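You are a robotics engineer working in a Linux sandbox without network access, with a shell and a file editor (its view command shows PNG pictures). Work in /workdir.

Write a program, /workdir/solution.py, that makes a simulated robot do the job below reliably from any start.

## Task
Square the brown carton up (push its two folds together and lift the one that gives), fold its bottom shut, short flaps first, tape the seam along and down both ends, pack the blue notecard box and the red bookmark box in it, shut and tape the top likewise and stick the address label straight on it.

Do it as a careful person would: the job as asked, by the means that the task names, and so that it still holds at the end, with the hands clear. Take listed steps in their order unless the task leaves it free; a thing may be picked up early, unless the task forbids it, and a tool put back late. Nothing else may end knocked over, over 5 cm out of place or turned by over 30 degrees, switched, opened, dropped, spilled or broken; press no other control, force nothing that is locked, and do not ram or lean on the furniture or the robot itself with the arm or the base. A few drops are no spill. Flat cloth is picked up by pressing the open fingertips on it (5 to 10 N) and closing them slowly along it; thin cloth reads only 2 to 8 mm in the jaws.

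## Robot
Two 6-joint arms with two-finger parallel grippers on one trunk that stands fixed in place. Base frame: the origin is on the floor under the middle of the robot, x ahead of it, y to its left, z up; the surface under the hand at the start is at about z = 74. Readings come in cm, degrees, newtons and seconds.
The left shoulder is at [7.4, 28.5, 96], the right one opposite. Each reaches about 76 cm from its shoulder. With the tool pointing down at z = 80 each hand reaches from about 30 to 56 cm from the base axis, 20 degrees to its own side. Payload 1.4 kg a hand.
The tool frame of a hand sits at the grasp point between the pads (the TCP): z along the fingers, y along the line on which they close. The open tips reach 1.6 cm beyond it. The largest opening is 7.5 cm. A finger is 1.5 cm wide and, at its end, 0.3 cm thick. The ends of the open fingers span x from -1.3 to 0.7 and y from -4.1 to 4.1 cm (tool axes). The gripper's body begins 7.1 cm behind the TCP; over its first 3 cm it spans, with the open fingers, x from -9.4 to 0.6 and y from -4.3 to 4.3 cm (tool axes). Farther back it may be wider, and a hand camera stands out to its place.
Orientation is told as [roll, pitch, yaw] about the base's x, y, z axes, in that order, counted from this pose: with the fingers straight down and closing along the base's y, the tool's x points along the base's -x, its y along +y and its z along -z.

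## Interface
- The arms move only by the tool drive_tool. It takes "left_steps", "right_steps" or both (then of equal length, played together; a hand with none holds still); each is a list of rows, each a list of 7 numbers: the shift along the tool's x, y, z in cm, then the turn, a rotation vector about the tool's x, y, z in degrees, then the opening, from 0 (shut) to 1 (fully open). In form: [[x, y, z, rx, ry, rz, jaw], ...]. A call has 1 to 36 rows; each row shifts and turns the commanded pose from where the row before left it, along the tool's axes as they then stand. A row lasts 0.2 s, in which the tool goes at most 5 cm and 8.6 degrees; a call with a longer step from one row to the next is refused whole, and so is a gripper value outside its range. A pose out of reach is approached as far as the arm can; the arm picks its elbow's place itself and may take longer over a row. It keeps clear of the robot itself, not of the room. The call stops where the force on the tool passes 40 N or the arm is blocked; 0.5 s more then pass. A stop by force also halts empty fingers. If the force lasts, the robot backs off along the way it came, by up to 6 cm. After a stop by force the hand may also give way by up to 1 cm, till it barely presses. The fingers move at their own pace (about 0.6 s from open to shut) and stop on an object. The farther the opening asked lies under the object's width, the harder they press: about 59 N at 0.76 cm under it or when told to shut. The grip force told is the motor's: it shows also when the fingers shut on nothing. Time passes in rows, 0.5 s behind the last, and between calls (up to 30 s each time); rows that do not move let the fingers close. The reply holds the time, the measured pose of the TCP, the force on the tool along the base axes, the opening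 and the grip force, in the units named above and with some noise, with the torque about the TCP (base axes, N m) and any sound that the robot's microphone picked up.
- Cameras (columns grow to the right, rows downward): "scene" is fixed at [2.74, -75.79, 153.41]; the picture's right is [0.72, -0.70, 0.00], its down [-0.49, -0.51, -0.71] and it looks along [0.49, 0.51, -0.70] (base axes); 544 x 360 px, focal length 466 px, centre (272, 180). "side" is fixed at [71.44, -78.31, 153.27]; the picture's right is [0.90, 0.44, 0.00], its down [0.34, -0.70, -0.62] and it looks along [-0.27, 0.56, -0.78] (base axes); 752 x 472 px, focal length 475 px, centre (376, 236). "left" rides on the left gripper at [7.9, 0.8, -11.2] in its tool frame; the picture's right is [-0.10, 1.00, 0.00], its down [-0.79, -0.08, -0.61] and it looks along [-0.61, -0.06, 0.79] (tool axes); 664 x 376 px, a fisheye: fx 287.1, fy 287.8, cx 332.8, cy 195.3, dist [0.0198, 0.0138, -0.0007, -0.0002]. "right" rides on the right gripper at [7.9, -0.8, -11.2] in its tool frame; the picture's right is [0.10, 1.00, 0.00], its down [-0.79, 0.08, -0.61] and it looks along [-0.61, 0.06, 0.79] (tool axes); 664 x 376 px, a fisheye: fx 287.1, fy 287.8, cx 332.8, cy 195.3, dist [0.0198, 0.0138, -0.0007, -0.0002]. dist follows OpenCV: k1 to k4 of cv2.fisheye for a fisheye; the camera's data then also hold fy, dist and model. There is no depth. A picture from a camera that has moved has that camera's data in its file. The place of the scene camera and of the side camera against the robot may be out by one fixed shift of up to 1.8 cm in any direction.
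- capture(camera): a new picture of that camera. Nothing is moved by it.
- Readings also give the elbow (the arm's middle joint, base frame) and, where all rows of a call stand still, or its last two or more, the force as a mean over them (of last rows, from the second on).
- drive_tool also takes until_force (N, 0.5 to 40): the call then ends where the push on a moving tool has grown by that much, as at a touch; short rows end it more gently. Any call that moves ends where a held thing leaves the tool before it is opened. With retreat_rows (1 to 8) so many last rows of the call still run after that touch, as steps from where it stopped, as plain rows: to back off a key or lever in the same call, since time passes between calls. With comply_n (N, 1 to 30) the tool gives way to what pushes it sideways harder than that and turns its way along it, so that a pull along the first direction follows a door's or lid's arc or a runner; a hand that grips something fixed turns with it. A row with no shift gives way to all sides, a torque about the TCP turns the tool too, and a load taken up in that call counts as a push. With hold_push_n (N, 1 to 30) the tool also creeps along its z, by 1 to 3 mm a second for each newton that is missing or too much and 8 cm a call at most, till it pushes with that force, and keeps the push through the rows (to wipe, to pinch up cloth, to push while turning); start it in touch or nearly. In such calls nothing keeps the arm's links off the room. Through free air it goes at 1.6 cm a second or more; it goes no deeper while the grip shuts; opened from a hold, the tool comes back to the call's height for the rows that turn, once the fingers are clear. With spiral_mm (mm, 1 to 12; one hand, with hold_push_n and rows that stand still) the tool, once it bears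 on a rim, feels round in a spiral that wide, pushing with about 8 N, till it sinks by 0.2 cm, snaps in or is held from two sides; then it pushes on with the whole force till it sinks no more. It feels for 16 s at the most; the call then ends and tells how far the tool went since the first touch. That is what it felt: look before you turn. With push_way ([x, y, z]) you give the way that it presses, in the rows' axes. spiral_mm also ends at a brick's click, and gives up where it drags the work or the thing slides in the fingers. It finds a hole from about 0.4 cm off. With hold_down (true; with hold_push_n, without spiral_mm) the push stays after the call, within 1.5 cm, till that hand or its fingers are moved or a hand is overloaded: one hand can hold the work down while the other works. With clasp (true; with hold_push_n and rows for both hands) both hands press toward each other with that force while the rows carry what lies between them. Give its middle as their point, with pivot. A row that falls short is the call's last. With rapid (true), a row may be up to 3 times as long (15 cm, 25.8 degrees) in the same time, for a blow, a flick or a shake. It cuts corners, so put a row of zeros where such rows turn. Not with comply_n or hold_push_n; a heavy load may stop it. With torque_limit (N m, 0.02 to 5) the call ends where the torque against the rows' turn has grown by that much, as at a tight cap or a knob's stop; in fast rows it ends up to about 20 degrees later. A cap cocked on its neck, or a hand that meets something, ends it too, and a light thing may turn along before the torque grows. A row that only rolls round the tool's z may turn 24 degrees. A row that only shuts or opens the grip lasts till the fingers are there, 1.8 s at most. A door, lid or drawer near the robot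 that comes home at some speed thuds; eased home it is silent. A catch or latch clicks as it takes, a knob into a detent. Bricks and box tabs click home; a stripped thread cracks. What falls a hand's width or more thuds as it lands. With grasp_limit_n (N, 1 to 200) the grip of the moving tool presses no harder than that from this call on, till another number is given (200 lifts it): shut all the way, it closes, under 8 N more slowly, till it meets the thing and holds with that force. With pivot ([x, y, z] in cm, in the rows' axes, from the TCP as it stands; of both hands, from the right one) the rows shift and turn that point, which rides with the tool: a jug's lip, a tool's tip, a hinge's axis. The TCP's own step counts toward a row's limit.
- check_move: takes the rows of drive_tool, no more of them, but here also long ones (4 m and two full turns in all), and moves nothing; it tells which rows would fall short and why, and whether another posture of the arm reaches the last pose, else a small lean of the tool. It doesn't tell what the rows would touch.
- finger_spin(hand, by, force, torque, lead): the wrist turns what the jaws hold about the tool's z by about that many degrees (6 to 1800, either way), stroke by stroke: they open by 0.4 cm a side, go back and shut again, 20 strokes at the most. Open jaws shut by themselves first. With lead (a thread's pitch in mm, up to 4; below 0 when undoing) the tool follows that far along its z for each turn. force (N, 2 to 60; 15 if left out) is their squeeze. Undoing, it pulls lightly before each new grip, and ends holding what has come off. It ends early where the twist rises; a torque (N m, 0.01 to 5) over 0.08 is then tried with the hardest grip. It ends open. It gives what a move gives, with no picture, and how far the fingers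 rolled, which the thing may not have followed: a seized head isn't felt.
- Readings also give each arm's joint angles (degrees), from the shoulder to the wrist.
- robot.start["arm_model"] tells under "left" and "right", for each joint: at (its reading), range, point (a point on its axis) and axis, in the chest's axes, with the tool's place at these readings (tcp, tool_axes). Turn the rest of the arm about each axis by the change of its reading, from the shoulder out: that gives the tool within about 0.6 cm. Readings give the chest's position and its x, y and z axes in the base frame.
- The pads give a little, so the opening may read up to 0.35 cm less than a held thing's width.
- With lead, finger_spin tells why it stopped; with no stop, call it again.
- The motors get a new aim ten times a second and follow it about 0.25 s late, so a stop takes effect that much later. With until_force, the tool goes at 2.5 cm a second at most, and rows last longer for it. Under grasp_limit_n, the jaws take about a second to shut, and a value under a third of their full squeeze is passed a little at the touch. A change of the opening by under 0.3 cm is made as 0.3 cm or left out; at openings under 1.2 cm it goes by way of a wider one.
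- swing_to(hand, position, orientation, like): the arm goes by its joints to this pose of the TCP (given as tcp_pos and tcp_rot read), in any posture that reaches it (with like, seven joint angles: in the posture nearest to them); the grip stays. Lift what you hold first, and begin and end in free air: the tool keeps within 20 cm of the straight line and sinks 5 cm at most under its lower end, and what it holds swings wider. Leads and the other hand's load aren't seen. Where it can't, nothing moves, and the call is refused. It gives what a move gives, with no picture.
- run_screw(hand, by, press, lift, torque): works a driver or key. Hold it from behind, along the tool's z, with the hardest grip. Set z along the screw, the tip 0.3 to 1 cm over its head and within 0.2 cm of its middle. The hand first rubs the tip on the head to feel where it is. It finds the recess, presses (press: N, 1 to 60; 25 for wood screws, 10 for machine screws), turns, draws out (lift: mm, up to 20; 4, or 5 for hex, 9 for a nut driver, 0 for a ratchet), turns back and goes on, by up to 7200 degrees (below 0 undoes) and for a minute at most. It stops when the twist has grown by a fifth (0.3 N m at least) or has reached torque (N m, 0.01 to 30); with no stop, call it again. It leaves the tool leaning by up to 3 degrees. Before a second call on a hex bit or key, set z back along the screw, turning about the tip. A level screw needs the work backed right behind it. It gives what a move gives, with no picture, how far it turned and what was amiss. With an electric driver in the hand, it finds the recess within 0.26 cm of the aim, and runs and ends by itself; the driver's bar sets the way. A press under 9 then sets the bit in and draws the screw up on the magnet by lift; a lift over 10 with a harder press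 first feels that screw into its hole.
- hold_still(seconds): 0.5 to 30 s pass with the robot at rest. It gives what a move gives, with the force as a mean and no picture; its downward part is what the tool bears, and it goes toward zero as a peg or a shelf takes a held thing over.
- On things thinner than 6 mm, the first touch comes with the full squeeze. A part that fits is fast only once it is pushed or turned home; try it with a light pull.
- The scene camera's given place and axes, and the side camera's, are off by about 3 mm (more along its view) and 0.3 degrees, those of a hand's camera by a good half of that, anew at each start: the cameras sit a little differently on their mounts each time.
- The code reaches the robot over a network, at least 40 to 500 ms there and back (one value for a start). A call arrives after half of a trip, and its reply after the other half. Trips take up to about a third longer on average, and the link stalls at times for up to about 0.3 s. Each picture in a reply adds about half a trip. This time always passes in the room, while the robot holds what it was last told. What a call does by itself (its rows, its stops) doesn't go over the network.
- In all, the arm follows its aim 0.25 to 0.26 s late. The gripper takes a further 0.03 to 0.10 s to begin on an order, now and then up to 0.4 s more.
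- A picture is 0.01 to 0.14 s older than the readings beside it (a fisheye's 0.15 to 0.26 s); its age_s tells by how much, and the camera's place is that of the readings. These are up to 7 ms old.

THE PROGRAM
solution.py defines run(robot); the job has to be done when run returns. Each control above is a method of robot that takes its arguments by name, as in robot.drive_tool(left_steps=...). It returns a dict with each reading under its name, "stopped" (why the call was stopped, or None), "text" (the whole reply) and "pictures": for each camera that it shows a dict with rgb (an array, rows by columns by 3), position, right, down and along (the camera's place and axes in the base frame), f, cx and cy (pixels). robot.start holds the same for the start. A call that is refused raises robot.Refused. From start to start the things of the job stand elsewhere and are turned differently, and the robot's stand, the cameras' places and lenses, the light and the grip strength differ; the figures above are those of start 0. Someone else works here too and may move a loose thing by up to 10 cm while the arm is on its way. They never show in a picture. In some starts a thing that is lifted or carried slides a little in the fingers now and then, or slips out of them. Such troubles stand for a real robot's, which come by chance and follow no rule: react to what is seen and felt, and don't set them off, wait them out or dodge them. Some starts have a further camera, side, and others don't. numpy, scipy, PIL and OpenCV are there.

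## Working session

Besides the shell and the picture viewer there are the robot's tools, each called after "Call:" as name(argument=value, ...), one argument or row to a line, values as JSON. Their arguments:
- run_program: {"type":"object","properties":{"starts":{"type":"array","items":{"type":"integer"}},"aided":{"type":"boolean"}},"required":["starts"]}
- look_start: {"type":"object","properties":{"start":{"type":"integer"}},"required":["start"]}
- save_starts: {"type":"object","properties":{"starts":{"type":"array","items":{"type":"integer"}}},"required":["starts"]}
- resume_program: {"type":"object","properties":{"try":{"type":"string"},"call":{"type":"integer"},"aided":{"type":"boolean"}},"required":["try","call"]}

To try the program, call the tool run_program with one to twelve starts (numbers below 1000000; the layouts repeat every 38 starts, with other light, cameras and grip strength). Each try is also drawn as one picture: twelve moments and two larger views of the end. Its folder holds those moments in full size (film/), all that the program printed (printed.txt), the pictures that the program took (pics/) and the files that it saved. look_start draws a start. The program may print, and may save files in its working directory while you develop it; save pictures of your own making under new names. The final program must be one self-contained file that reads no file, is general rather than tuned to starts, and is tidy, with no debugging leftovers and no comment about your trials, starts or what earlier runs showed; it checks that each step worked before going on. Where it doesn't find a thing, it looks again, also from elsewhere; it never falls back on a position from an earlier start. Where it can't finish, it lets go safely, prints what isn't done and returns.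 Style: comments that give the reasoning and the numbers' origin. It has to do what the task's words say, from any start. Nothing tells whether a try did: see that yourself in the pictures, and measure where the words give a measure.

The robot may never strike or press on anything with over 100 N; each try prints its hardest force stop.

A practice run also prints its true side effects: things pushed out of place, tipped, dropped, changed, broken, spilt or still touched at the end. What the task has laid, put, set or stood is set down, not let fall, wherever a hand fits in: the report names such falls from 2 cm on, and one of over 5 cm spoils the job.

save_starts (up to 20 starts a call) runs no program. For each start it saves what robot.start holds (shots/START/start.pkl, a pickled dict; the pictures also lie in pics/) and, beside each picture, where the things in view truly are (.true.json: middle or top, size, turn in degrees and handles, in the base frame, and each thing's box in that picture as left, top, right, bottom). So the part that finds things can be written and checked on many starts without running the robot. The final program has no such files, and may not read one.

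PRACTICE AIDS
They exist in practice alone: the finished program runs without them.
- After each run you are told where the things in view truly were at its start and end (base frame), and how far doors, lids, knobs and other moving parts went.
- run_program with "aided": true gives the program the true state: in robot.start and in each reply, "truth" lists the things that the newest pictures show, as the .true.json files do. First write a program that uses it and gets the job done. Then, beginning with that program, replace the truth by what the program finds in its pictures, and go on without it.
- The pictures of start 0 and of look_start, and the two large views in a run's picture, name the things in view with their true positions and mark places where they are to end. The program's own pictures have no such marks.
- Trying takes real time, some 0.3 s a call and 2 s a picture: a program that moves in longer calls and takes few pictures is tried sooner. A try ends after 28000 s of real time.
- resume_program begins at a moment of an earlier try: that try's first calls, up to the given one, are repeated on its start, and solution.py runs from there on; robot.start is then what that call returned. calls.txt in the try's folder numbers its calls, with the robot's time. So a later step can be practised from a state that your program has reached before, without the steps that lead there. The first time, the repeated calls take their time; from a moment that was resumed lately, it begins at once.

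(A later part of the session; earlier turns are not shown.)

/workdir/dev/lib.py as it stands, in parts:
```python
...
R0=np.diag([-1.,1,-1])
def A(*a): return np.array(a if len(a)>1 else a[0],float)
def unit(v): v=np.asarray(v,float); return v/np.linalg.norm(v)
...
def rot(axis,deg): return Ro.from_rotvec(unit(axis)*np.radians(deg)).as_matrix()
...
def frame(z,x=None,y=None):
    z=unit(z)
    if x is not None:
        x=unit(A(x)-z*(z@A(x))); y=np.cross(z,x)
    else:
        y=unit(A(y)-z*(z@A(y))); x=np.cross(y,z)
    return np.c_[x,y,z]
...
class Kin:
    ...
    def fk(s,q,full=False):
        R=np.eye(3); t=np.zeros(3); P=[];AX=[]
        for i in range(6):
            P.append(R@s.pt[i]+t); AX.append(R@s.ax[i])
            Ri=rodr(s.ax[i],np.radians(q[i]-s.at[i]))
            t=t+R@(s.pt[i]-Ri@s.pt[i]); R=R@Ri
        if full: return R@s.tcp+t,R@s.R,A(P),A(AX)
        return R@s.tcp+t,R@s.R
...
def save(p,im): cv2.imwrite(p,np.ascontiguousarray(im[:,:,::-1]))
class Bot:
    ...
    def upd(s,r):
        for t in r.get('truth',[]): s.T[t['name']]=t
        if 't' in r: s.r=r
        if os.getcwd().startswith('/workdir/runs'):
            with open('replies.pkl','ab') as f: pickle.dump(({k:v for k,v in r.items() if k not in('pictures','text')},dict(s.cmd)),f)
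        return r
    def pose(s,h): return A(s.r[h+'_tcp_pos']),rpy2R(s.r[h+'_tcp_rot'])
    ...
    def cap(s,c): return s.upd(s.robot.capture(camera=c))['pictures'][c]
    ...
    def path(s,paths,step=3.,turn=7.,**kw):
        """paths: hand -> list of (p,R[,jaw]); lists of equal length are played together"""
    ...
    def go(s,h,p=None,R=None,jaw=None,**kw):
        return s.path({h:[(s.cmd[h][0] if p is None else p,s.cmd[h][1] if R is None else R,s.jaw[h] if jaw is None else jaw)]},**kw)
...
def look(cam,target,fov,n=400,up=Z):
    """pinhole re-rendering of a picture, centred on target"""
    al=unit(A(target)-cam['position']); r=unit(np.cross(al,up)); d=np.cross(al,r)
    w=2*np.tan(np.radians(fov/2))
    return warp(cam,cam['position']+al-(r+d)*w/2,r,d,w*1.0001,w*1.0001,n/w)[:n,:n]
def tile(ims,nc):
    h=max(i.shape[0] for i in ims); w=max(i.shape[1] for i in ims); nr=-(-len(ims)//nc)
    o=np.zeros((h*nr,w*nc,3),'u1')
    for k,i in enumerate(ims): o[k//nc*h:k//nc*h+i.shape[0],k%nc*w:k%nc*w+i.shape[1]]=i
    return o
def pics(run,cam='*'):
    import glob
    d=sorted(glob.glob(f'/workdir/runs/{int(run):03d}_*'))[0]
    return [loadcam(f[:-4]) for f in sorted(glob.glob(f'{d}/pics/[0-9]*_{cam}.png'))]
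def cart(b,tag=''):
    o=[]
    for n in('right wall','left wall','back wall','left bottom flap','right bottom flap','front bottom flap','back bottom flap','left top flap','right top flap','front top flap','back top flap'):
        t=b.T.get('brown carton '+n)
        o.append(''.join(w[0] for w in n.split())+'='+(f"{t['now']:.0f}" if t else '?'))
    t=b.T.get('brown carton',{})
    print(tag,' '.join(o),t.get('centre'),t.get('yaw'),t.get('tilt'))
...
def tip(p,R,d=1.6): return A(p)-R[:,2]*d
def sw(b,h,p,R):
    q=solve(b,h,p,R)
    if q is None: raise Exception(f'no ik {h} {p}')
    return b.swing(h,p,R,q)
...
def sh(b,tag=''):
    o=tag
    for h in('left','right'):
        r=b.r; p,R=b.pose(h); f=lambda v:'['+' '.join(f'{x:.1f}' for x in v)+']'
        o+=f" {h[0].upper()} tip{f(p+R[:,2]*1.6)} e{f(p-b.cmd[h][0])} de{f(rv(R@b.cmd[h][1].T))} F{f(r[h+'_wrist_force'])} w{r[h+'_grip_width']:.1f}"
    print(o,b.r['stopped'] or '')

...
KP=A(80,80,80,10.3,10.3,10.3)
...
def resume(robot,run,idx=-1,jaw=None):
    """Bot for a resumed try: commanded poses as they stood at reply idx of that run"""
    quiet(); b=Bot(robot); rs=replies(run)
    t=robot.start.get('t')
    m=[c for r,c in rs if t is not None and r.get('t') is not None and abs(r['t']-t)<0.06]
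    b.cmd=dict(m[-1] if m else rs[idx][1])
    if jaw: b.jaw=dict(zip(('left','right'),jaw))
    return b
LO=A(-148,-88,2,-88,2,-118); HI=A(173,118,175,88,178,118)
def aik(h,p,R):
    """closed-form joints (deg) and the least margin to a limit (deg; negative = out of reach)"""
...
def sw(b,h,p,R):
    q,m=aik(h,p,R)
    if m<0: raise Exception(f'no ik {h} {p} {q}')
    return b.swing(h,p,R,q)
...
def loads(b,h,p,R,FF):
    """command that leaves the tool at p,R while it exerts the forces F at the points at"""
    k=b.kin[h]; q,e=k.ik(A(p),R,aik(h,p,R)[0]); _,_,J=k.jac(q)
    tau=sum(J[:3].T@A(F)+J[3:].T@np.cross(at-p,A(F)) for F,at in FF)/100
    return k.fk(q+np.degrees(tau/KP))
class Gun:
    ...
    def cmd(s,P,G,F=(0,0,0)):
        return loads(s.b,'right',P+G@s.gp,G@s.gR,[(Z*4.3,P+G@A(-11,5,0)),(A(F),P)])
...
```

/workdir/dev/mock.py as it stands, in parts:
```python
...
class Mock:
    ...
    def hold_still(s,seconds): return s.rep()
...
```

View /workdir/v/a.png

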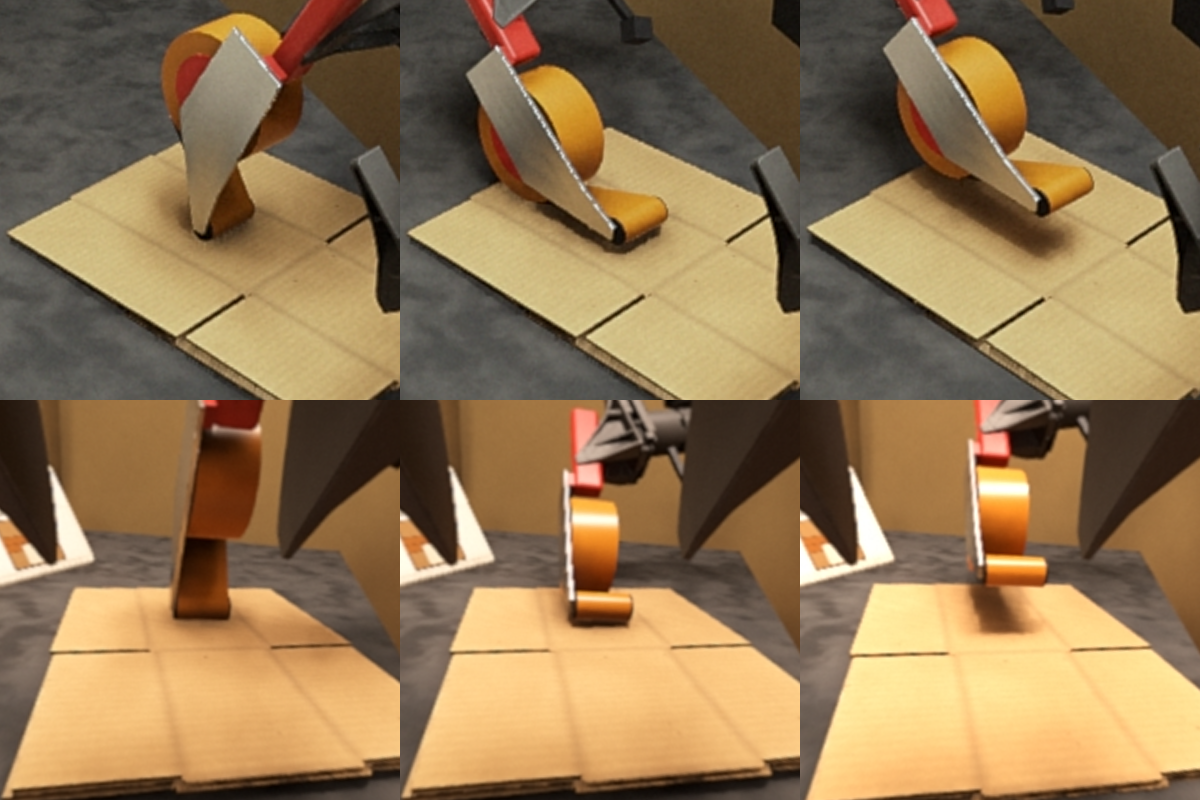

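```bash
cd /workdir
cat > dev/cs.py <<'E'
import sys; sys.path.insert(0,'/workdir/dev')
from lib import *
def clasp(h,c,hd,beta,tilt,roll=0,half=10.6):
    s=1 if h=='right' else -1
    d=rot(Z,hd)@X
    R=rot(Z,hd-90)@rot(Y,-tilt)@rot(X,s*beta)@R0@rot(Z,s*roll)
    return tip(A(c)-d*s*half,R),R
if __name__=='__main__':
  for beta in(30,45,60):
    for hd in(75,90,105):
        print('beta',beta,'hd',hd)
        for y in(-5,-15,-25):
            o=''
            for x in(35,40,45,50,55):
                r=[]
                for z in(79,86):
                    ok=[t for t in range(-60,130,5) if min(aik(h,*clasp(h,(x,y,z),hd,beta,t))[1] for h in('left','right'))>4]
                    r.append(f'{ok[0]}..{ok[-1]}' if ok else '-')
                o+=f"{x}: {'/'.join(r)}".ljust(24)
            print(' ',y,o)
E
python3 dev/cs.py
```

```text
beta 30 hd 75
  -5 35: -25..45/-20..50     40: -15..60/-10..65     45: 0..65/5..75         50: 10..70/15..75       55: 25..75/25..80       
  -15 35: -15..40/-15..50     40: -5..55/0..60        45: 10..60/10..75       50: 20..65/25..75       55: 30..70/35..80       
  -25 35: 0..55/5..60         40: 10..65/15..70       45: 20..65/25..75       50: 35..70/35..80       55: 45..75/45..80       
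beta 30 hd 90
  -5 35: -40..55/-30..60     40: -30..60/-25..75     45: -20..65/-15..75     50: -5..70/0..80        55: 10..75/10..85       
  -15 35: -35..55/-25..60     40: -25..65/-15..75     45: -10..70/-5..75      50: 5..75/10..80        55: 15..80/20..85       
  -25 35: -20..75/-15..80     40: -5..75/-5..80       45: 5..75/10..80        50: 20..80/25..85       55: 30..80/35..85       
beta 30 hd 105
  -5 35: -25..65/-20..75     40: -15..65/-10..75     45: -5..70/0..80        50: 10..75/10..80       55: 20..80/25..85       
  -15 35: -25..75/-15..80     40: -15..75/-5..80      45: -5..80/5..85        50: 10..80/15..85       55: 20..85/25..90       
  -25 35: -15..80/-5..80      40: -5..85/5..85        45: 5..85/10..85        50: 15..85/20..90       55: 30..90/35..90       
beta 45 hd 75
  -5 35: -30..40/-25..45     40: -15..55/-10..60     45: 0..60/0..70         50: 15..65/15..75       55: 25..70/30..80       
  -15 35: -25..45/-25..50     40: -10..60/-5..65      45: 5..65/10..75        50: 20..70/20..75       55: 30..75/35..80       
  -25 35: -10..80/-10..80     40: 5..75/5..80         45: 15..75/20..80       50: 30..75/35..80       55: 45..80/45..85       
beta 45 hd 90
  -5 35: -45..55/-35..65     40: -35..65/-30..75     45: -25..70/-20..75     50: -10..75/-10..80     55: 5..80/5..85         
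  -15 35: -35..65/-25..75     40: -25..70/-15..80     45: -15..75/-10..80     50: -5..80/0..85        55: 10..85/15..85       
  -25 35: -20..75/-5..80      40: -10..80/0..80       45: 0..85/5..85         50: 10..85/15..85       55: 25..85/25..90       
beta 45 hd 105
  -5 35: -25..50/-15..70     40: -15..55/-10..70     45: -5..65/0..75        50: 15..70/15..80       55: 25..75/30..85       
  -15 35: -15..65/-5..75      40: -5..70/0..80        45: 5..75/10..80        50: 20..80/20..85       55: 35..85/35..90       
  -25 35: -5..65/10..65       40: 10..75/20..75       45: 20..80/30..80       50: 35..80/40..80       55: 50..80/55..80       
beta 60 hd 75
  -5 35: -35..40/-25..45     40: -20..50/-15..65     45: 0..55/0..70         50: 20..65/20..75       55: 35..75/35..80       
  -15 35: -35..65/-35..65     40: -15..65/-15..75     45: 0..70/5..75         50: 20..70/20..80       55: 40..75/40..85       
  -25 35: -25..70/-15..70     40: -5..75/-5..75       45: 15..80/15..85       50: 35..80/35..85       55: 55..85/55..90       
beta 60 hd 90
  -5 35: -50..55/-40..70     40: -40..60/-30..75     45: -25..70/-20..80     50: -10..75/-10..85     55: 5..85/10..90        
  -15 35: -30..60/-20..70     40: -20..65/-10..80     45: -10..75/0..85       50: 5..85/10..85        55: 20..85/20..90       
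  -25 35: -5..60/15..60       40: 10..65/25..65       45: 15..75/30..75       50: 25..75/35..75       55: 40..75/45..75       
beta 60 hd 105
  -5 35: -20..35/-15..60     40: -10..45/0..65       45: 5..55/10..70        50: 25..65/25..75       55: 40..75/45..85       
  -15 35: -5..50/10..65       40: 10..55/25..70       45: 25..65/35..75       50: 40..75/45..75       55: 65..75/65..75       
  -25 35: -/-                 40: -/-                 45: -/-                 50: -/-                 55: -/-                 
```

```bash
cd /workdir; cat >> dev/lib.py <<'E'
def claspP(h,c,hd,beta,tilt,half=10.6):
    s=1 if h=='right' else -1
    d=rot(Z,hd)@X
    R=rot(Z,hd-90)@rot(Y,-tilt)@rot(X,s*beta)@R0
    return tip(A(c)-d*s*half,R),R,d*s
def both(f): return {h:f(h) for h in('left','right')}
def turn(b,c0,hd0,c1,hd1,lo,hi,t0=65,t1=-20,F=8,beta=45,gap=1.5):
    """lo: (forward, down) extents of the carton from the clasp line before the turn"""
    c0=A(c0); c1=A(c1)
    def cm(h,c,hd,t,F,half=10.6,w=0):
        p,R,n=claspP(h,c,hd,beta,t,half); return loads(b,h,p,R,[(n*F+Z*w,p+R[:,2]*1.6)])+(0,)
    for h in('left','right'):
        p,R,_=cm(h,c0+Z*8,hd0,t0-15,0,16); sw(b,h,p,R)
    b.path(both(lambda h:[cm(h,c0,hd0,t0,0,13),cm(h,c0,hd0,t0,0,10.6)]),step=2); sh(b,'touch'); cart(b)
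    b.path(both(lambda h:[cm(h,c0,hd0,t0,F)]),step=.7); sh(b,'squeeze'); cart(b)
    def way(h):
        o=[cm(h,c0+Z*gap,hd0,t0,F,w=.5)]
        for k in np.linspace(0,1,10)[1:]:
            th=np.radians(k*90); c=c0+(c1-c0)*k; c[2]=74+gap+lo[0]*np.sin(th)+lo[1]*np.cos(th)
            o.append(cm(h,c,hd0+(hd1-hd0)*k,t0+(t1-t0)*k,F,w=.5))
        return o
    b.path(both(way),step=2,turn=5); sh(b,'turned'); cart(b); b.cap('side')
    b.path(both(lambda h:[cm(h,c1-Z*.3,hd1,t1,F)]),step=.7); sh(b,'down'); cart(b)
    b.path(both(lambda h:[cm(h,c1,hd1,t1,0),cm(h,c1,hd1,t1,0,14)]),step=1); sh(b,'free'); cart(b)
E
cat > solution.py <<'E'
import sys; sys.path.insert(0,'/workdir/dev')
from lib import *
def run(robot):
    b=resume(robot,21,jaw=(0,.13)); cart(b)
    c=A(b.T['brown carton']['centre']); hd=b.T['brown carton']['yaw']+180; d=rot(Z,hd)@X
    p,R=b.cmd['right']; b.go('right',p-d*14+Z*3)
    turn(b,A(c[0],c[1],81.4)-d*.7,hd,(41,-12,86.2),90,(12.2,7.4),0)
    b.cap('side'); b.cap('scene'); cart(b)
E
python3 dev/mock.py r21; tail -1 runs/021*/calls.txt
```

```text
51 59.3 s captureTraceback (most recent call last):
  File "/workdir/dev/mock.py", line 41, in <module>
    m=Mock(sys.argv[1]); runpy.run_path('/workdir/solution.py')['run'](m); print('mock ok',m.n,file=sys.stderr)
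                         ~~~~~~~~~~~~~~~~~~~~~~~~~~~~~~~~~~~~~~~~~~~~~^^^
  File "/workdir/solution.py", line 7, in run
    turn(b,A(c[0],c[1],81.4)-d*.7,hd,(41,-12,86.2),90,(12.2,7.4),0)
    ~~~~^^^^^^^^^^^^^^^^^^^^^^^^^^^^^^^^^^^^^^^^^^^^^^^^^^^^^^^^^^^
  File "/workdir/dev/lib.py", line 304, in turn
    b.path(both(way),step=2,turn=5); sh(b,'turned'); cart(b); b.cap('side')
    ~~~~~~^^^^^^^^^^^^^^^^^^^^^^^^^
  File "/workdir/dev/lib.py", line 122, in path
    if e>0.1: raise Exception(f'unreachable {h} row {i}/{N} p={p2} q={q} e={e:.2f}')
              ^^^^^^^^^^^^^^^^^^^^^^^^^^^^^^^^^^^^^^^^^^^^^^^^^^^^^^^^^^^^^^^^^^^^^^
Exception: unreachable right row 18/19 p=[ 41.44 -21.13  90.23] q=[-5.18 52.52 67.67 87.   41.66 -7.67] e=0.26
```

```bash
cd /workdir; python3 - <<'E'
s=open('dev/lib.py').read()
s=s.replace("""for F,at in FF)/100
    return k.fk(q+np.degrees(tau/KP))""","""for F,at in FF)/100
    return k.fk(np.clip(q+np.degrees(tau/KP),LO+1.5,HI-1.5))""")
open('dev/lib.py','w').write(s)
E
sed -i 's/(41,-12,86.2),90,(12.2,7.4),0)/(40,-12,86.2),90,(12.2,7.4),0,68,-15)/' solution.py; python3 dev/mock.py r21
```

```text
mock ok 8
```

Call:
resume_program(
  try="021_start21",
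  call=51,
  aided=true,
)

```text
start 21: the program ran to its end; ended at 76 s after 11 calls; force stops 0; side effects: none; picture: runs/025_start21/film.png
truly, at the start (base frame, cm): brown carton middle [46.4, -8.5, 74.2], turned -83.0 degrees; blue notecard box middle [51.0, 19.8, 75.6], turned 103.0 degrees; brown carton inside top [42.2, -9.0, 81.6], turned -83.0 degrees; red bookmark box middle [39.8, 17.4, 75.3], turned -173.0 degrees; address label middle [67.8, 4.6, 81.5], turned -98.0 degrees; brown carton front bottom flap middle [38.0, -9.6, 74.2], turned to 0.0 degrees (shut 90.0, open 0.0); brown carton left bottom flap middle [37.9, -6.3, 74.8], turned to 0.0 degrees (shut 90.0, open 0.0); brown carton back bottom flap middle [39.8, -24.0, 75.1], turned to 0.0 degrees (shut 90.0, open 0.0); brown carton right bottom flap middle [40.6, -27.1, 74.4], turned to -0.0 degrees (shut 90.0, open 0.0); brown carton left wall middle [46.0, -5.3, 74.8], turned to 2.0 degrees (shut 90.0, open 0.0); brown carton back wall middle [48.3, -22.9, 75.1], turned to 178.0 degrees (shut 90.0, open 0.0); brown carton right wall middle [48.7, -26.1, 74.4], turned to 2.0 degrees (shut 90.0, open 0.0); brown carton left top flap middle [54.0, -4.2, 74.8], turned to 0.0 degrees (shut 90.0, open 0.0); brown carton front top flap middle [54.9, -7.4, 74.2], turned to 0.0 degrees (shut 90.0, open 0.0); brown carton back top flap middle [56.7, -21.8, 75.1], turned to 0.0 degrees (shut 90.0, open 0.0); brown carton right top flap middle [56.7, -25.1, 74.4], turned to -0.0 degrees (shut 90.0, open 0.0)
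truly, at the end (base frame, cm): brown carton middle [36.3, -13.3, 86.1], turned -55.0 degrees; blue notecard box middle [51.0, 19.8, 75.6], turned 103.0 degrees; red bookmark box middle [39.5, 18.3, 75.3], turned -172.0 degrees; address label middle [67.8, 4.6, 81.5], turned -98.0 degrees; brown carton left wall middle [37.6, -3.5, 86.1], turned to 62.3 degrees (shut 90.0, open 0.0); brown carton left bottom flap middle [37.6, -3.5, 94.3], turned to 0.0 degrees (shut 90.0, open 0.0); brown carton right wall middle [49.7, -21.0, 86.1], turned to 62.3 degrees (shut 90.0, open 0.0); brown carton left top flap middle [37.6, -3.5, 78.0], turned to 0.0 degrees (shut 90.0, open 0.0); brown carton right bottom flap middle [49.7, -21.0, 94.3], turned to 0.0 degrees (shut 90.0, open 0.0); brown carton right top flap middle [49.7, -21.0, 78.0], turned to 0.0 degrees (shut 90.0, open 0.0); brown carton front bottom flap middle [36.3, -13.3, 94.7], turned to 0.2 degrees (shut 90.0, open 0.0); brown carton back wall middle [51.0, -11.2, 86.1], turned to 117.7 degrees (shut 90.0, open 0.0); brown carton front top flap middle [36.3, -13.3, 77.6], turned to 0.0 degrees (shut 90.0, open 0.0); brown carton back bottom flap middle [51.0, -11.2, 94.7], turned to -0.0 degrees (shut 90.0, open 0.0); brown carton back top flap middle [51.0, -11.2, 77.6], turned to 0.5 degrees (shut 90.0, open 0.0); red tape gun middle [54.5, -47.6, 76.9], turned 10.0 degrees
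truly, parts that move: brown carton front bottom flap turns from 90 (shut) to 0 (open) degrees: 0 at the start, 0 to 0.2 on the way, 0.2 at the end; brown carton left bottom flap turns from 90 (shut) to 0 (open) degrees: 0 at the start, 0 to 0 on the way, 0 at the end; brown carton back bottom flap turns from 90 (shut) to 0 (open) degrees: 0 at the start, 0 to 0 on the way, -0 at the end; brown carton right bottom flap turns from 90 (shut) to 0 (open) degrees: -0 at the start, -0 to -0 on the way, 0 at the end; brown carton left wall turns from 90 (shut) to 0 (open) degrees: 2 at the start, 2 to 135 on the way, 62.3 at the end; brown carton back wall turns from 90 (shut) to 0 (open) degrees: 178 at the start, 45 to 178 on the way, 117.7 at the end; brown carton right wall turns from 90 (shut) to 0 (open) degrees: 2 at the start, 2 to 135 on the way, 62.3 at the end; brown carton left top flap turns from 90 (shut) to 0 (open) degrees: 0 at the start, 0 to 0 on the way, 0 at the end
```

```bash
cd /workdir; ./lg | sed 's/lbf.*btf//'; python3 - <<'E'
import sys; sys.path.insert(0,'dev')
from lib import *
ps=pics(25,'side')[-2:]+pics(25,'scene')[-1:]
save('v/a.png',tile([look(p,A(42,-10,85),40,400) for p in ps],3))
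E
```

```text
 rw=85 lw=85 bw=95 =0 [45.5, -0.3, 74.2] -82.0 0
touch L tip[44.0 9.6 81.6] e[-0.1 0.1 0.2] de[-0.0 -0.2 -0.2] F[-0.2 0.7 0.5] w0.0 R tip[47.2 -11.5 81.6] e[0.1 -0.1 0.2] de[0.1 -0.2 -0.1] F[-0.9 -2.0 1.0] w0.0 
 rw=82 lw=82 bw=98 =0 [45.5, -0.3, 74.2] -82.0 0
squeeze L tip[43.9 9.3 81.6] e[0.7 2.6 -1.4] de[3.2 1.5 6.3] F[-1.0 6.6 0.1] w0.0 R tip[46.9 -11.2 81.5] e[2.1 -2.4 -0.4] de[-2.3 -1.7 -6.9] F[1.9 -6.5 -1.3] w0.0 
 rw=82 lw=82 bw=98 =0 [45.5, -0.3, 74.2] -82.0 0
turned L tip[39.6 -2.8 88.2] e[-0.0 1.0 -1.2] de[3.4 0.4 0.9] F[-2.5 2.2 0.0] w0.0 R tip[39.9 -21.1 88.5] e[0.0 -1.1 -0.7] de[-3.3 -1.2 1.0] F[-3.1 -0.5 0.3] w0.0 
 rw=58 lw=58 bw=122 =0 [35.8, -11.9, 86.1] -60.0 90
down L tip[40.0 -3.6 87.4] e[0.3 0.2 -0.0] de[0.7 -0.6 0.3] F[-2.0 -0.3 0.3] w0.0 R tip[39.8 -20.4 87.4] e[-0.1 -0.4 0.1] de[-0.7 -0.1 0.2] F[0.1 -0.9 0.4] w0.0 
 rw=55 lw=55 bw=125 =0 [36.2, -13.0, 86.1] -53.0 90
free L tip[40.0 1.9 85.9] e[-0.0 -0.1 -0.3] de[0.2 0.3 -0.1] F[-0.1 -0.3 -0.4] w0.0 R tip[40.0 -25.9 86.3] e[0.0 0.1 0.1] de[0.1 -0.3 -0.1] F[-1.0 0.3 0.1] w0.0 
 rw=62 lw=62 bw=118 =0 [36.3, -13.3, 86.1] -55.0 90
 rw=62 lw=62 bw=118 =0 [36.3, -13.3, 86.1] -55.0 90
```

View /workdir/v/a.png

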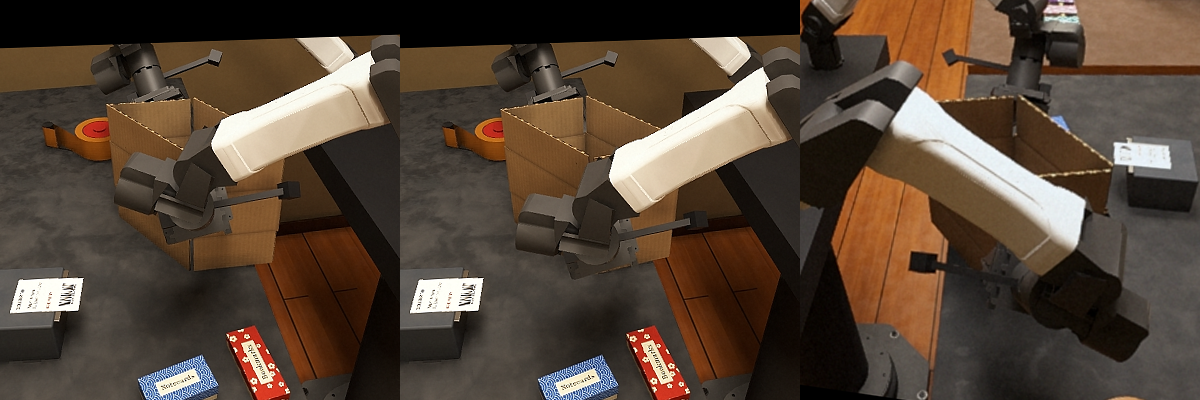

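```bash
cd /workdir; ls runs/025*/film; cat runs/025*/calls.txt | tail -11
```

```text
00_39s.png
01_44s.png
02_44s.png
03_50s.png
04_56s.png
05_62s.png
06_62s.png
07_68s.png
08_74s.png
09_76s.png
10_76s.png
11_76s.png
52 61.0 s drive_tool
53 62.5 s swing_to
54 64.0 s swing_to
55 66.1 s drive_tool
56 67.8 s drive_tool
57 72.4 s drive_tool
58 72.5 s capture
59 74.0 s drive_tool
60 76.0 s drive_tool
61 76.2 s capture
62 76.4 s capture
```

View /workdir/runs/025_start21/film.png

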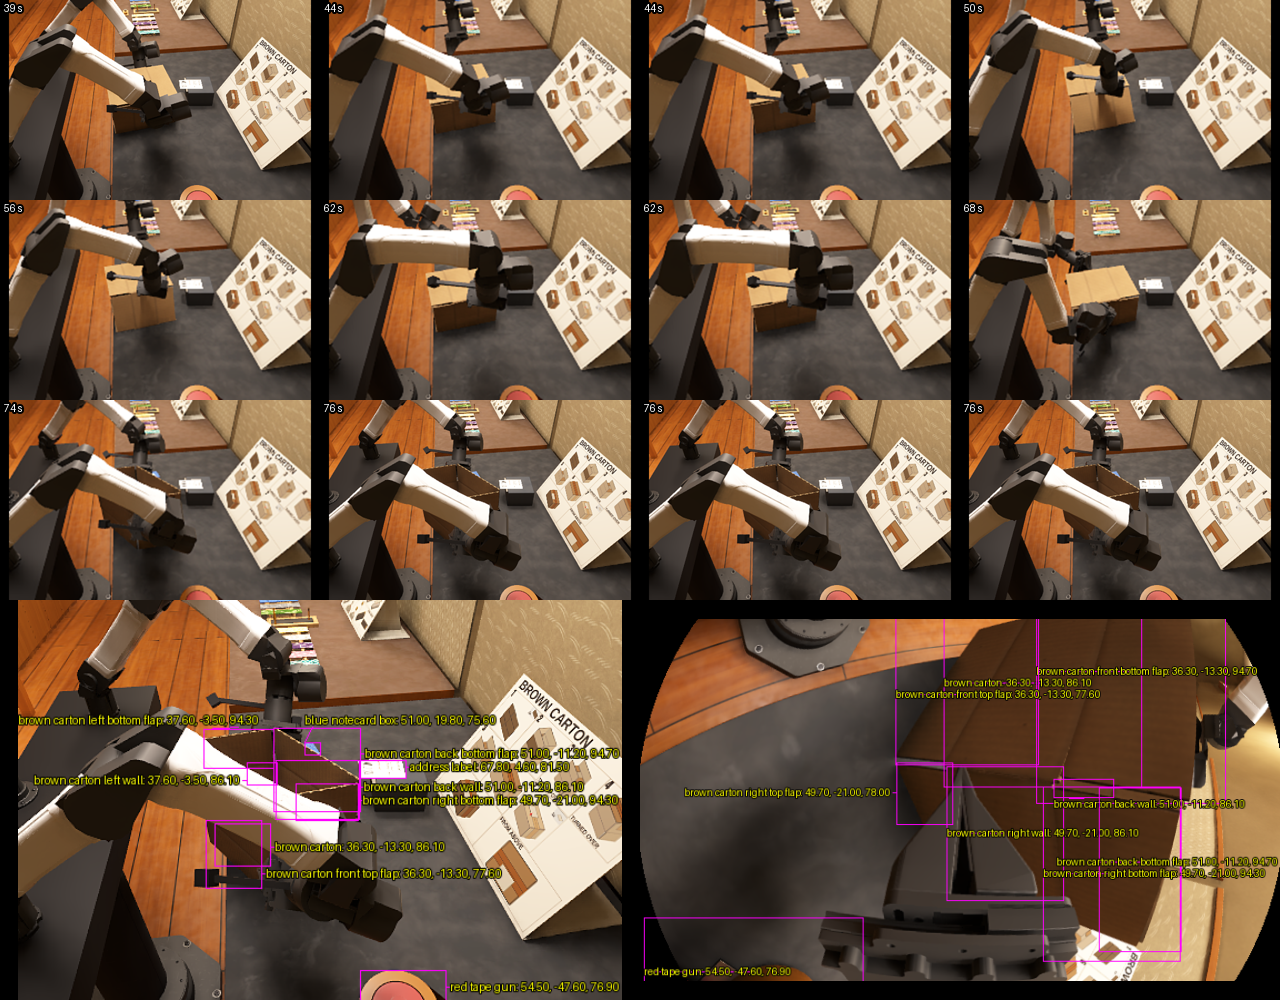

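```bash
cd /workdir; cat >> dev/lib.py <<'E'
def cframe(b):
    """centre and axes (d: right->left wall, n: front->back wall, u: top->bottom flaps) from the truth"""
    g=lambda n:A(b.T['brown carton '+n]['centre'])
    L,Rr=g('left wall'),g('right wall'); c=(L+Rr)/2
    return c,unit(L-Rr),unit(g('back wall')-c),-unit(b.T['brown carton back wall']['axis'])
def rel(b,tag=''):
    c,d,n,u=cframe(b); o=f"{tag} c{c} d{d} u{u} sh={b.T['brown carton left wall']['now']:.0f}"
    for h,w in(('left','left wall'),('right','right wall')):
        p,R=b.pose(h); e=p+R[:,2]*1.6-A(b.T['brown carton '+w]['centre']); o+=f" {h[0].upper()}{A(e@d,e@n,e@u)} F{A(b.r[h+'_wrist_force'])}"
    print(o,b.r['stopped'] or '')
E
cat > solution.py <<'E'
import sys; sys.path.insert(0,'/workdir/dev')
from lib import *
def run(robot):
    b=resume(robot,25,jaw=(0,0)); rel(b)
    c0=A(45.6,-.98,81.4); hd0=98; c1=A(40,-12,86.2); hd1=90; t0=68; t1=-15; F=8
    def cm(h,c,hd,t,F,half=10.6,w=0):
        p,R,n=claspP(h,c,hd,45,t,half); return loads(b,h,p,R,[(n*F+Z*w,p+R[:,2]*1.6)])+(0,)
    b.path(both(lambda h:[cm(h,c0+Z*2,hd0,t0,F,w=.5)])); rel(b,'lift'); b.cap('side'); b.cap('right');  b.cap('left')
    b.upd(robot.hold_still(seconds=3)); rel(b,'held')
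    for k in np.linspace(0,1,7)[1:]:
        th=np.radians(k*90); c=c0+(c1-c0)*k; c[2]=75.5+12.2*np.sin(th)+7.4*np.cos(th)
        b.path(both(lambda h:[cm(h,c,hd0+(hd1-hd0)*k,t0+(t1-t0)*k,F,w=.5)]),step=2,turn=5); rel(b,f'{k:.1f}')
E
python3 dev/mock.py r25:5
```

```text
mock ok 8
```

Call:
resume_program(
  try="025_start21",
  call=56,
  aided=true,
)

```text
start 21: the program ran to its end; ended at 80 s after 11 calls; force stops 0; side effects: order carton left is still touched; order carton is still touched; picture: runs/026_start21/film.png
truly, at the start (base frame, cm): brown carton middle [46.4, -8.5, 74.2], turned -83.0 degrees; blue notecard box middle [51.0, 19.8, 75.6], turned 103.0 degrees; brown carton inside top [42.2, -9.0, 81.6], turned -83.0 degrees; red bookmark box middle [39.8, 17.4, 75.3], turned -173.0 degrees; address label middle [67.8, 4.6, 81.5], turned -98.0 degrees; brown carton front bottom flap middle [38.0, -9.6, 74.2], turned to 0.0 degrees (shut 90.0, open 0.0); brown carton left bottom flap middle [37.9, -6.3, 74.8], turned to 0.0 degrees (shut 90.0, open 0.0); brown carton back bottom flap middle [39.8, -24.0, 75.1], turned to 0.0 degrees (shut 90.0, open 0.0); brown carton right bottom flap middle [40.6, -27.1, 74.4], turned to -0.0 degrees (shut 90.0, open 0.0); brown carton left wall middle [46.0, -5.3, 74.8], turned to 2.0 degrees (shut 90.0, open 0.0); brown carton back wall middle [48.3, -22.9, 75.1], turned to 178.0 degrees (shut 90.0, open 0.0); brown carton right wall middle [48.7, -26.1, 74.4], turned to 2.0 degrees (shut 90.0, open 0.0); brown carton left top flap middle [54.0, -4.2, 74.8], turned to 0.0 degrees (shut 90.0, open 0.0); brown carton front top flap middle [54.9, -7.4, 74.2], turned to 0.0 degrees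 (shut 90.0, open 0.0); brown carton back top flap middle [56.7, -21.8, 75.1], turned to 0.0 degrees (shut 90.0, open 0.0); brown carton right top flap middle [56.7, -25.1, 74.4], turned to -0.0 degrees (shut 90.0, open 0.0)
truly, at the end (base frame, cm): brown carton middle [36.1, -13.1, 86.1], turned -49.0 degrees; blue notecard box middle [51.0, 19.8, 75.6], turned 103.0 degrees; brown carton inside top [41.6, -8.2, 90.4], turned -49.0 degrees; red bookmark box middle [39.5, 18.3, 75.3], turned -172.0 degrees; address label middle [67.8, 4.6, 81.5], turned -98.0 degrees; brown carton left wall middle [36.5, -4.2, 86.1], turned to 53.8 degrees (shut 90.0, open 0.0); brown carton left bottom flap middle [36.5, -4.2, 94.3], turned to 0.0 degrees (shut 90.0, open 0.0); brown carton right bottom flap middle [50.4, -20.4, 94.3], turned to -0.0 degrees (shut 90.0, open 0.0); brown carton front bottom flap middle [36.1, -13.1, 94.7], turned to 0.2 degrees (shut 90.0, open 0.0); brown carton right wall middle [50.4, -20.4, 86.1], turned to 53.8 degrees (shut 90.0, open 0.0); brown carton left top flap middle [36.5, -4.2, 78.0], turned to -0.0 degrees (shut 90.0, open 0.0); brown carton back bottom flap middle [50.8, -11.5, 94.7], turned to -0.0 degrees (shut 90.0, open 0.0); brown carton back wall middle [50.8, -11.5, 86.1], turned to 126.2 degrees (shut 90.0, open 0.0); brown carton right top flap middle [50.4, -20.4, 78.0], turned to 0.0 degrees (shut 90.0, open 0.0); brown carton front top flap middle [36.1, -13.1, 77.6], turned to 0.1 degrees (shut 90.0, open 0.0); brown carton back top flap middle [50.7, -11.6, 77.6], turned to 0.6 degrees (shut 90.0, open 0.0)
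truly, parts that move: brown carton front bottom flap turns from 90 (shut) to 0 (open) degrees: 0 at the start, 0 to 0.2 on the way, 0.2 at the end; brown carton left bottom flap turns from 90 (shut) to 0 (open) degrees: 0 at the start, 0 to 0 on the way, 0 at the end; brown carton back bottom flap turns from 90 (shut) to 0 (open) degrees: 0 at the start, 0 to 0 on the way, -0 at the end; brown carton right bottom flap turns from 90 (shut) to 0 (open) degrees: -0 at the start, -0 to -0 on the way, -0 at the end; brown carton left wall turns from 90 (shut) to 0 (open) degrees: 2 at the start, 2 to 84.6 on the way, 53.8 at the end; brown carton back wall turns from 90 (shut) to 0 (open) degrees: 178 at the start, 95.4 to 178 on the way, 126.2 at the end; brown carton right wall turns from 90 (shut) to 0 (open) degrees: 2 at the start, 2 to 84.6 on the way, 53.8 at the end; brown carton left top flap turns from 90 (shut) to 0 (open) degrees: 0 at the start, 0 to 0 on the way, -0 at the end
```

```bash
cd /workdir; ./lg | sed 's/lbf.*btf//'
```

```text
 c[45.65 -1.3  81.55] d[-0.14  0.99  0.  ] u[ 0.99  0.13 -0.  ] sh=82 L[-0.01  0.07 -0.28] F[-1.6  6.8  0.9] R[ 0.7  -0.07 -0.04] F[ 1.5 -6.5 -0.2] 
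lift c[45.7  -1.25 83.4 ] d[-0.14  0.99 -0.03] u[ 0.99  0.14 -0.  ] sh=83 L[ 0.    0.06 -0.23] F[-1.3  6.7 -1.6] R[ 0.62 -0.01  0.01] F[ 1.4 -5.8 -1.6] 
held c[45.7  -1.25 83.4 ] d[-0.14  0.99 -0.03] u[ 0.99  0.14 -0.  ] sh=83 L[ 0.01  0.04 -0.25] F[-1.1  6.8 -1.1] R[ 0.63 -0.04  0.  ] F[ 2.2 -7.1 -1.2] 
0.2 c[44.6 -2.8 85.7] d[-0.11  0.99 -0.05] u[ 0.96  0.1  -0.25] sh=83 L[-0.06  0.2  -0.32] F[ 0.9  5.8 -2.8] R[ 0.48 -0.34 -0.02] F[-0.5 -6.6 -2.3] 
0.3 c[43.8  -4.6  87.85] d[-0.11  0.99 -0.08] u[ 0.88  0.06 -0.48] sh=82 L[-0.07  0.19 -0.31] F[-1.9  7.  -0.9] R[ 0.55 -0.56  0.02] F[ 0.7 -7.  -1.1] 
0.5 c[43.   -6.3  89.55] d[-0.1   0.99 -0.1 ] u[ 0.74  0.01 -0.68] sh=81 L[-0.09  0.12 -0.39] F[-1.9  7.4 -1.9] R[ 0.48 -0.86  0.1 ] F[-0.7 -6.8  0. ] 
0.7 c[42.25 -8.05 90.  ] d[-0.11  0.99 -0.12] u[ 0.54 -0.04 -0.84] sh=81 L[-0.08  0.1  -0.49] F[-4.6  8.3 -1.3] R[ 0.46 -1.16  0.29] F[-0.7 -7.1  0.5] 
0.8 c[42.95 -9.9  88.75] d[-0.27  0.96 -0.04] u[ 0.19  0.01 -0.98] sh=72 L[-0.03  0.13 -0.59] F[-1.8  5.3 -0.1] R[ 1.37 -4.23 -1.49] F[-2.5 -3.6  0.2] 
1.0 c[ 43.45 -12.3   86.1 ] d[-0.65  0.76  0.  ] u[-0. -0. -1.] sh=54 L[-1.65  3.28 -3.34] F[ 1.1  0.3 -0.9] R[  7.27 -10.42  -3.41] F[-3.3  0.   0.8] 
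```

```bash
cd /workdir; cat > dev/cs.py <<'E'
import sys; sys.path.insert(0,'/workdir/dev')
from lib import *
def clasp(h,c,hd,beta,tilt,half=10.6):
    s=1 if h=='right' else -1; d=rot(Z,hd)@X; be=np.radians(abs(beta))
    R=rot(Z,hd-90)@rot(Y,-tilt)@frame(A(0,s*np.sin(be),-np.cos(be)),x=Y*s*np.sign(beta))
    return tip(A(c)-d*s*half,R),R
if __name__=='__main__':
  for beta in(45,55,-60):
    for hd in(80,90,100):
        print('beta',beta,'hd',hd)
        for y in(-5,-15,-25):
            o=''
            for x in(35,40,45,50,55):
                r=[]
                for z in(79,89):
                    ok=[t for t in range(-60,130,5) if min(aik(h,*clasp(h,(x,y,z),hd,beta,t))[1] for h in('left','right'))>4]
                    r.append(f'{ok[0]}..{ok[-1]}' if ok else '-')
                o+=f"{x}: {'/'.join(r)}".ljust(24)
            print(' ',y,o)
E
python3 dev/cs.py
```

```text
beta 45 hd 80
  -5 35: -45..40/-35..45     40: -35..50/-25..65     45: -25..55/-15..70     50: -10..65/-5..75      55: 10..70/10..85       
  -15 35: -45..60/-35..65     40: -35..60/-30..75     45: -20..65/-20..75     50: -5..70/0..80        55: 15..75/15..85       
  -25 35: 50..70/50..80       40: 45..80/45..85       45: 35..80/35..85       50: 30..80/30..85       55: 25..85/30..90       
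beta 45 hd 90
  -5 35: -50..50/-35..65     40: -40..55/-30..70     45: -30..65/-20..75     50: -20..70/-15..85     55: -10..80/-5..90      
  -15 35: 55..55/55..70       40: 50..60/50..75       45: 45..70/45..80       50: 35..75/35..85       55: 30..85/30..90       
  -25 35: 60..70/60..80       40: 60..75/60..80       45: 55..80/55..85       50: 50..85/50..90       55: 50..90/50..90       
beta 45 hd 100
  -5 35: -/55..55            40: -/50..65            45: 45..55/45..70       50: 35..65/35..75       55: 30..70/30..85       
  -15 35: -/65..70            40: -/60..75            45: 60..65/60..80       50: 55..70/55..85       55: 55..80/55..90       
  -25 35: 70..70/70..80       40: 65..70/65..80       45: 65..80/65..80       50: 65..80/65..80       55: 60..90/60..90       
beta 55 hd 80
  -5 35: -50..45/-40..55     40: -40..50/-30..65     45: -25..60/-20..75     50: -10..65/-5..80      55: 10..75/15..85       
  -15 35: -55..60/25..75      40: -45..70/-30..80     45: -30..70/-25..80     50: -5..75/-5..85       55: 15..80/15..90       
  -25 35: 50..70/50..85       40: 45..75/45..75       45: 40..85/40..85       50: 30..85/30..90       55: 30..85/30..90       
beta 55 hd 90
  -5 35: -55..45/-40..65     40: -45..55/-35..70     45: -35..65/-25..80     50: -25..75/-15..85     55: -10..85/-5..95      
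  -15 35: -/55..70            40: 50..60/50..75       45: 45..70/45..85       50: 40..80/40..90       55: 30..90/30..90       
  -25 35: 60..65/60..75       40: 60..75/60..80       45: 55..75/55..75       50: 50..80/50..80       55: 50..90/50..90       
beta 55 hd 100
  -5 35: -/50..55            40: 45..45/45..65       45: 40..55/40..70       50: 40..65/40..80       55: 35..75/35..85       
  -15 35: -/65..65            40: -/60..70            45: 55..60/55..75       50: 55..70/55..85       55: 50..80/50..90       
  -25 35: -/-                 40: 65..65/-            45: 65..70/-            50: 60..65/-            55: -/-                 
beta -60 hd 80
  -5 35: -45..30/-35..40     40: -35..45/-25..55     45: -25..50/-15..70     50: -10..60/-5..75      55: 5..65/10..80        
  -15 35: -45..20/-25..20     40: -35..60/-20..70     45: -20..65/-15..75     50: -5..65/0..75        55: 10..70/15..80       
  -25 35: -/-                 40: -/-                 45: -/-                 50: 80..80/80..85       55: 70..80/70..85       
beta -60 hd 90
  -5 35: -45..40/-35..55     40: -40..50/-25..70     45: -30..60/-20..75     50: -20..65/-10..80     55: -10..75/-5..85      
  -15 35: -30..-20/-          40: -20..-15/-          45: -15..-5/75..80      50: -5..70/5..85        55: 0..80/10..85        
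  -25 35: -/-                 40: -/-                 45: -/-                 50: -/-                 55: -/-                 
beta -60 hd 100
  -5 35: -30..35/-15..55     40: -20..40/-10..65     45: -15..50/0..70       50: -5..60/5..75        55: 10..65/15..80       
  -15 35: -/-                 40: -/-                 45: -/-                 50: -/-                 55: -/-                 
  -25 35: -/-                 40: -/-                 45: -/-                 50: -/-                 55: -/-                 
```

```bash
cd /workdir; cat >> dev/lib.py <<'E'
def claspQ(h,c,hd,beta,tilt,half=10.6):
    s=1 if h=='right' else -1; d=rot(Z,hd)@X; be=np.radians(beta)
    R=rot(Z,hd-90)@rot(Y,-tilt)@frame(A(0,s*np.sin(be),-np.cos(be)),x=Y*s)
    return tip(A(c)-d*s*half,R)-R[:,0]*.7,R,d*s
E
cat > solution.py <<'E'
import sys; sys.path.insert(0,'/workdir/dev')
from lib import *
def run(robot):
    b=resume(robot,25,jaw=(0,0)); rel(b)
    c0=A(45.6,-.98,81.4); hd0=98; c1=A(43,-10,86.2); hd1=82; t0=55; t1=-25; F=8; J=.8
    def cm(h,c,hd,t,F,half=10.6,w=0):
        p,R,n=claspQ(h,c,hd,50,t,half); return loads(b,h,p,R,[(n*F+Z*w,p+R[:,2]*1.6)])+(J,)
    for h in('left','right'):
        p,R,_=cm(h,c0+Z*8,hd0,t0-5,0,16); sw(b,h,p,R)
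    b.path(both(lambda h:[cm(h,c0,hd0,t0,0,13),cm(h,c0,hd0,t0,0,10.6)]),step=2); rel(b,'touch')
    b.path(both(lambda h:[cm(h,c0,hd0,t0,F)]),step=.7); rel(b,'squeeze')
    b.path(both(lambda h:[cm(h,c0+Z*2,hd0,t0,F,w=.5)])); rel(b,'lift'); b.cap('side')
    for k in np.linspace(0,1,7)[1:]:
        th=np.radians(k*90); c=c0+(c1-c0)*k; c[2]=76+12.2*np.sin(th)+7.4*np.cos(th)
        b.path(both(lambda h:[cm(h,c,hd0+(hd1-hd0)*k,t0+(t1-t0)*k,F,w=.5)]),step=2,turn=5); rel(b,f'{k:.1f}')
    b.cap('side')
    b.path(both(lambda h:[cm(h,c1,hd1,t1,F)]),step=.7); rel(b,'down')
    b.path(both(lambda h:[cm(h,c1,hd1,t1,0),cm(h,c1,hd1,t1,0,14)]),step=1); rel(b,'free')
    b.cap('side')
E
python3 dev/mock.py r25:1
```

```text
mock ok 13
```

Call:
resume_program(
  try="025_start21",
  call=52,
  aided=true,
)

```text
start 21: the program ran to its end; ended at 80 s after 16 calls; force stops 0; side effects: order carton is still touched; picture: runs/027_start21/film.png
truly, at the start (base frame, cm): brown carton middle [46.4, -8.5, 74.2], turned -83.0 degrees; blue notecard box middle [51.0, 19.8, 75.6], turned 103.0 degrees; brown carton inside top [42.2, -9.0, 81.6], turned -83.0 degrees; red bookmark box middle [39.8, 17.4, 75.3], turned -173.0 degrees; address label middle [67.8, 4.6, 81.5], turned -98.0 degrees; brown carton front bottom flap middle [38.0, -9.6, 74.2], turned to 0.0 degrees (shut 90.0, open 0.0); brown carton left bottom flap middle [37.9, -6.3, 74.8], turned to 0.0 degrees (shut 90.0, open 0.0); brown carton back bottom flap middle [39.8, -24.0, 75.1], turned to 0.0 degrees (shut 90.0, open 0.0); brown carton right bottom flap middle [40.6, -27.1, 74.4], turned to -0.0 degrees (shut 90.0, open 0.0); brown carton left wall middle [46.0, -5.3, 74.8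], turned to 2.0 degrees (shut 90.0, open 0.0); brown carton back wall middle [48.3, -22.9, 75.1], turned to 178.0 degrees (shut 90.0, open 0.0); brown carton right wall middle [48.7, -26.1, 74.4], turned to 2.0 degrees (shut 90.0, open 0.0); brown carton left top flap middle [54.0, -4.2, 74.8], turned to 0.0 degrees (shut 90.0, open 0.0); brown carton front top flap middle [54.9, -7.4, 74.2], turned to 0.0 degrees (shut 90.0, open 0.0); brown carton back top flap middle [56.7, -21.8, 75.1], turned to 0.0 degrees (shut 90.0, open 0.0); brown carton right top flap middle [56.7, -25.1, 74.4], turned to -0.0 degrees (shut 90.0, open 0.0)
truly, at the end (base frame, cm): brown carton middle [46.3, -16.3, 80.0], turned -88.0 degrees; blue notecard box middle [51.0, 19.8, 75.6], turned 103.0 degrees; red bookmark box middle [39.3, 17.1, 75.3], turned -173.0 degrees; address label middle [67.8, 4.6, 81.5], turned -98.0 degrees; brown carton right bottom flap middle [38.3, -19.9, 91.0], turned to -0.1 degrees (shut 90.0, open 0.0); brown carton right wall middle [46.4, -19.6, 91.0], turned to 103.8 degrees (shut 90.0, open 0.0); brown carton left wall middle [45.9, -1.9, 79.1], turned to 103.8 degrees (shut 90.0, open 0.0); brown carton back wall middle [46.0, -5.3, 90.0], turned to 76.2 degrees (shut 90.0, open 0.0); brown carton left bottom flap middle [37.7, -2.2, 79.1], turned to 0.0 degrees (shut 90.0, open 0.0); brown carton front bottom flap middle [37.8, -16.5, 80.0], turned to 0.2 degrees (shut 90.0, open 0.0); brown carton back bottom flap middle [37.5, -5.6, 90.0], turned to 0.0 degrees (shut 90.0, open 0.0); brown carton left top flap middle [54.0, -1.7, 79.1], turned to 0.0 degrees (shut 90.0, open 0.0); brown carton right top flap middle [54.6, -19.4, 91.0], turned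 to -0.0 degrees (shut 90.0, open 0.0); brown carton back top flap middle [54.5, -5.1, 90.0], turned to -0.0 degrees (shut 90.0, open 0.0); brown carton front top flap middle [54.8, -15.9, 80.0], turned to 0.9 degrees (shut 90.0, open 0.0); red tape gun middle [54.5, -47.6, 76.9], turned 10.0 degrees
truly, parts that move: brown carton front bottom flap turns from 90 (shut) to 0 (open) degrees: 0 at the start, 0 to 0.2 on the way, 0.2 at the end; brown carton left bottom flap turns from 90 (shut) to 0 (open) degrees: 0 at the start, 0 to 0 on the way, 0 at the end; brown carton back bottom flap turns from 90 (shut) to 0 (open) degrees: 0 at the start, 0 to 0 on the way, 0 at the end; brown carton right bottom flap turns from 90 (shut) to 0 (open) degrees: -0 at the start, -0.1 to -0 on the way, -0.1 at the end; brown carton left wall turns from 90 (shut) to 0 (open) degrees: 2 at the start, 2 to 103.8 on the way, 103.8 at the end; brown carton back wall turns from 90 (shut) to 0 (open) degrees: 178 at the start, 76.2 to 178 on the way, 76.2 at the end; brown carton right wall turns from 90 (shut) to 0 (open) degrees: 2 at the start, 2 to 103.8 on the way, 103.8 at the end; brown carton left top flap turns from 90 (shut) to 0 (open) degrees: 0 at the start, 0 to 0 on the way, 0 at the end
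```

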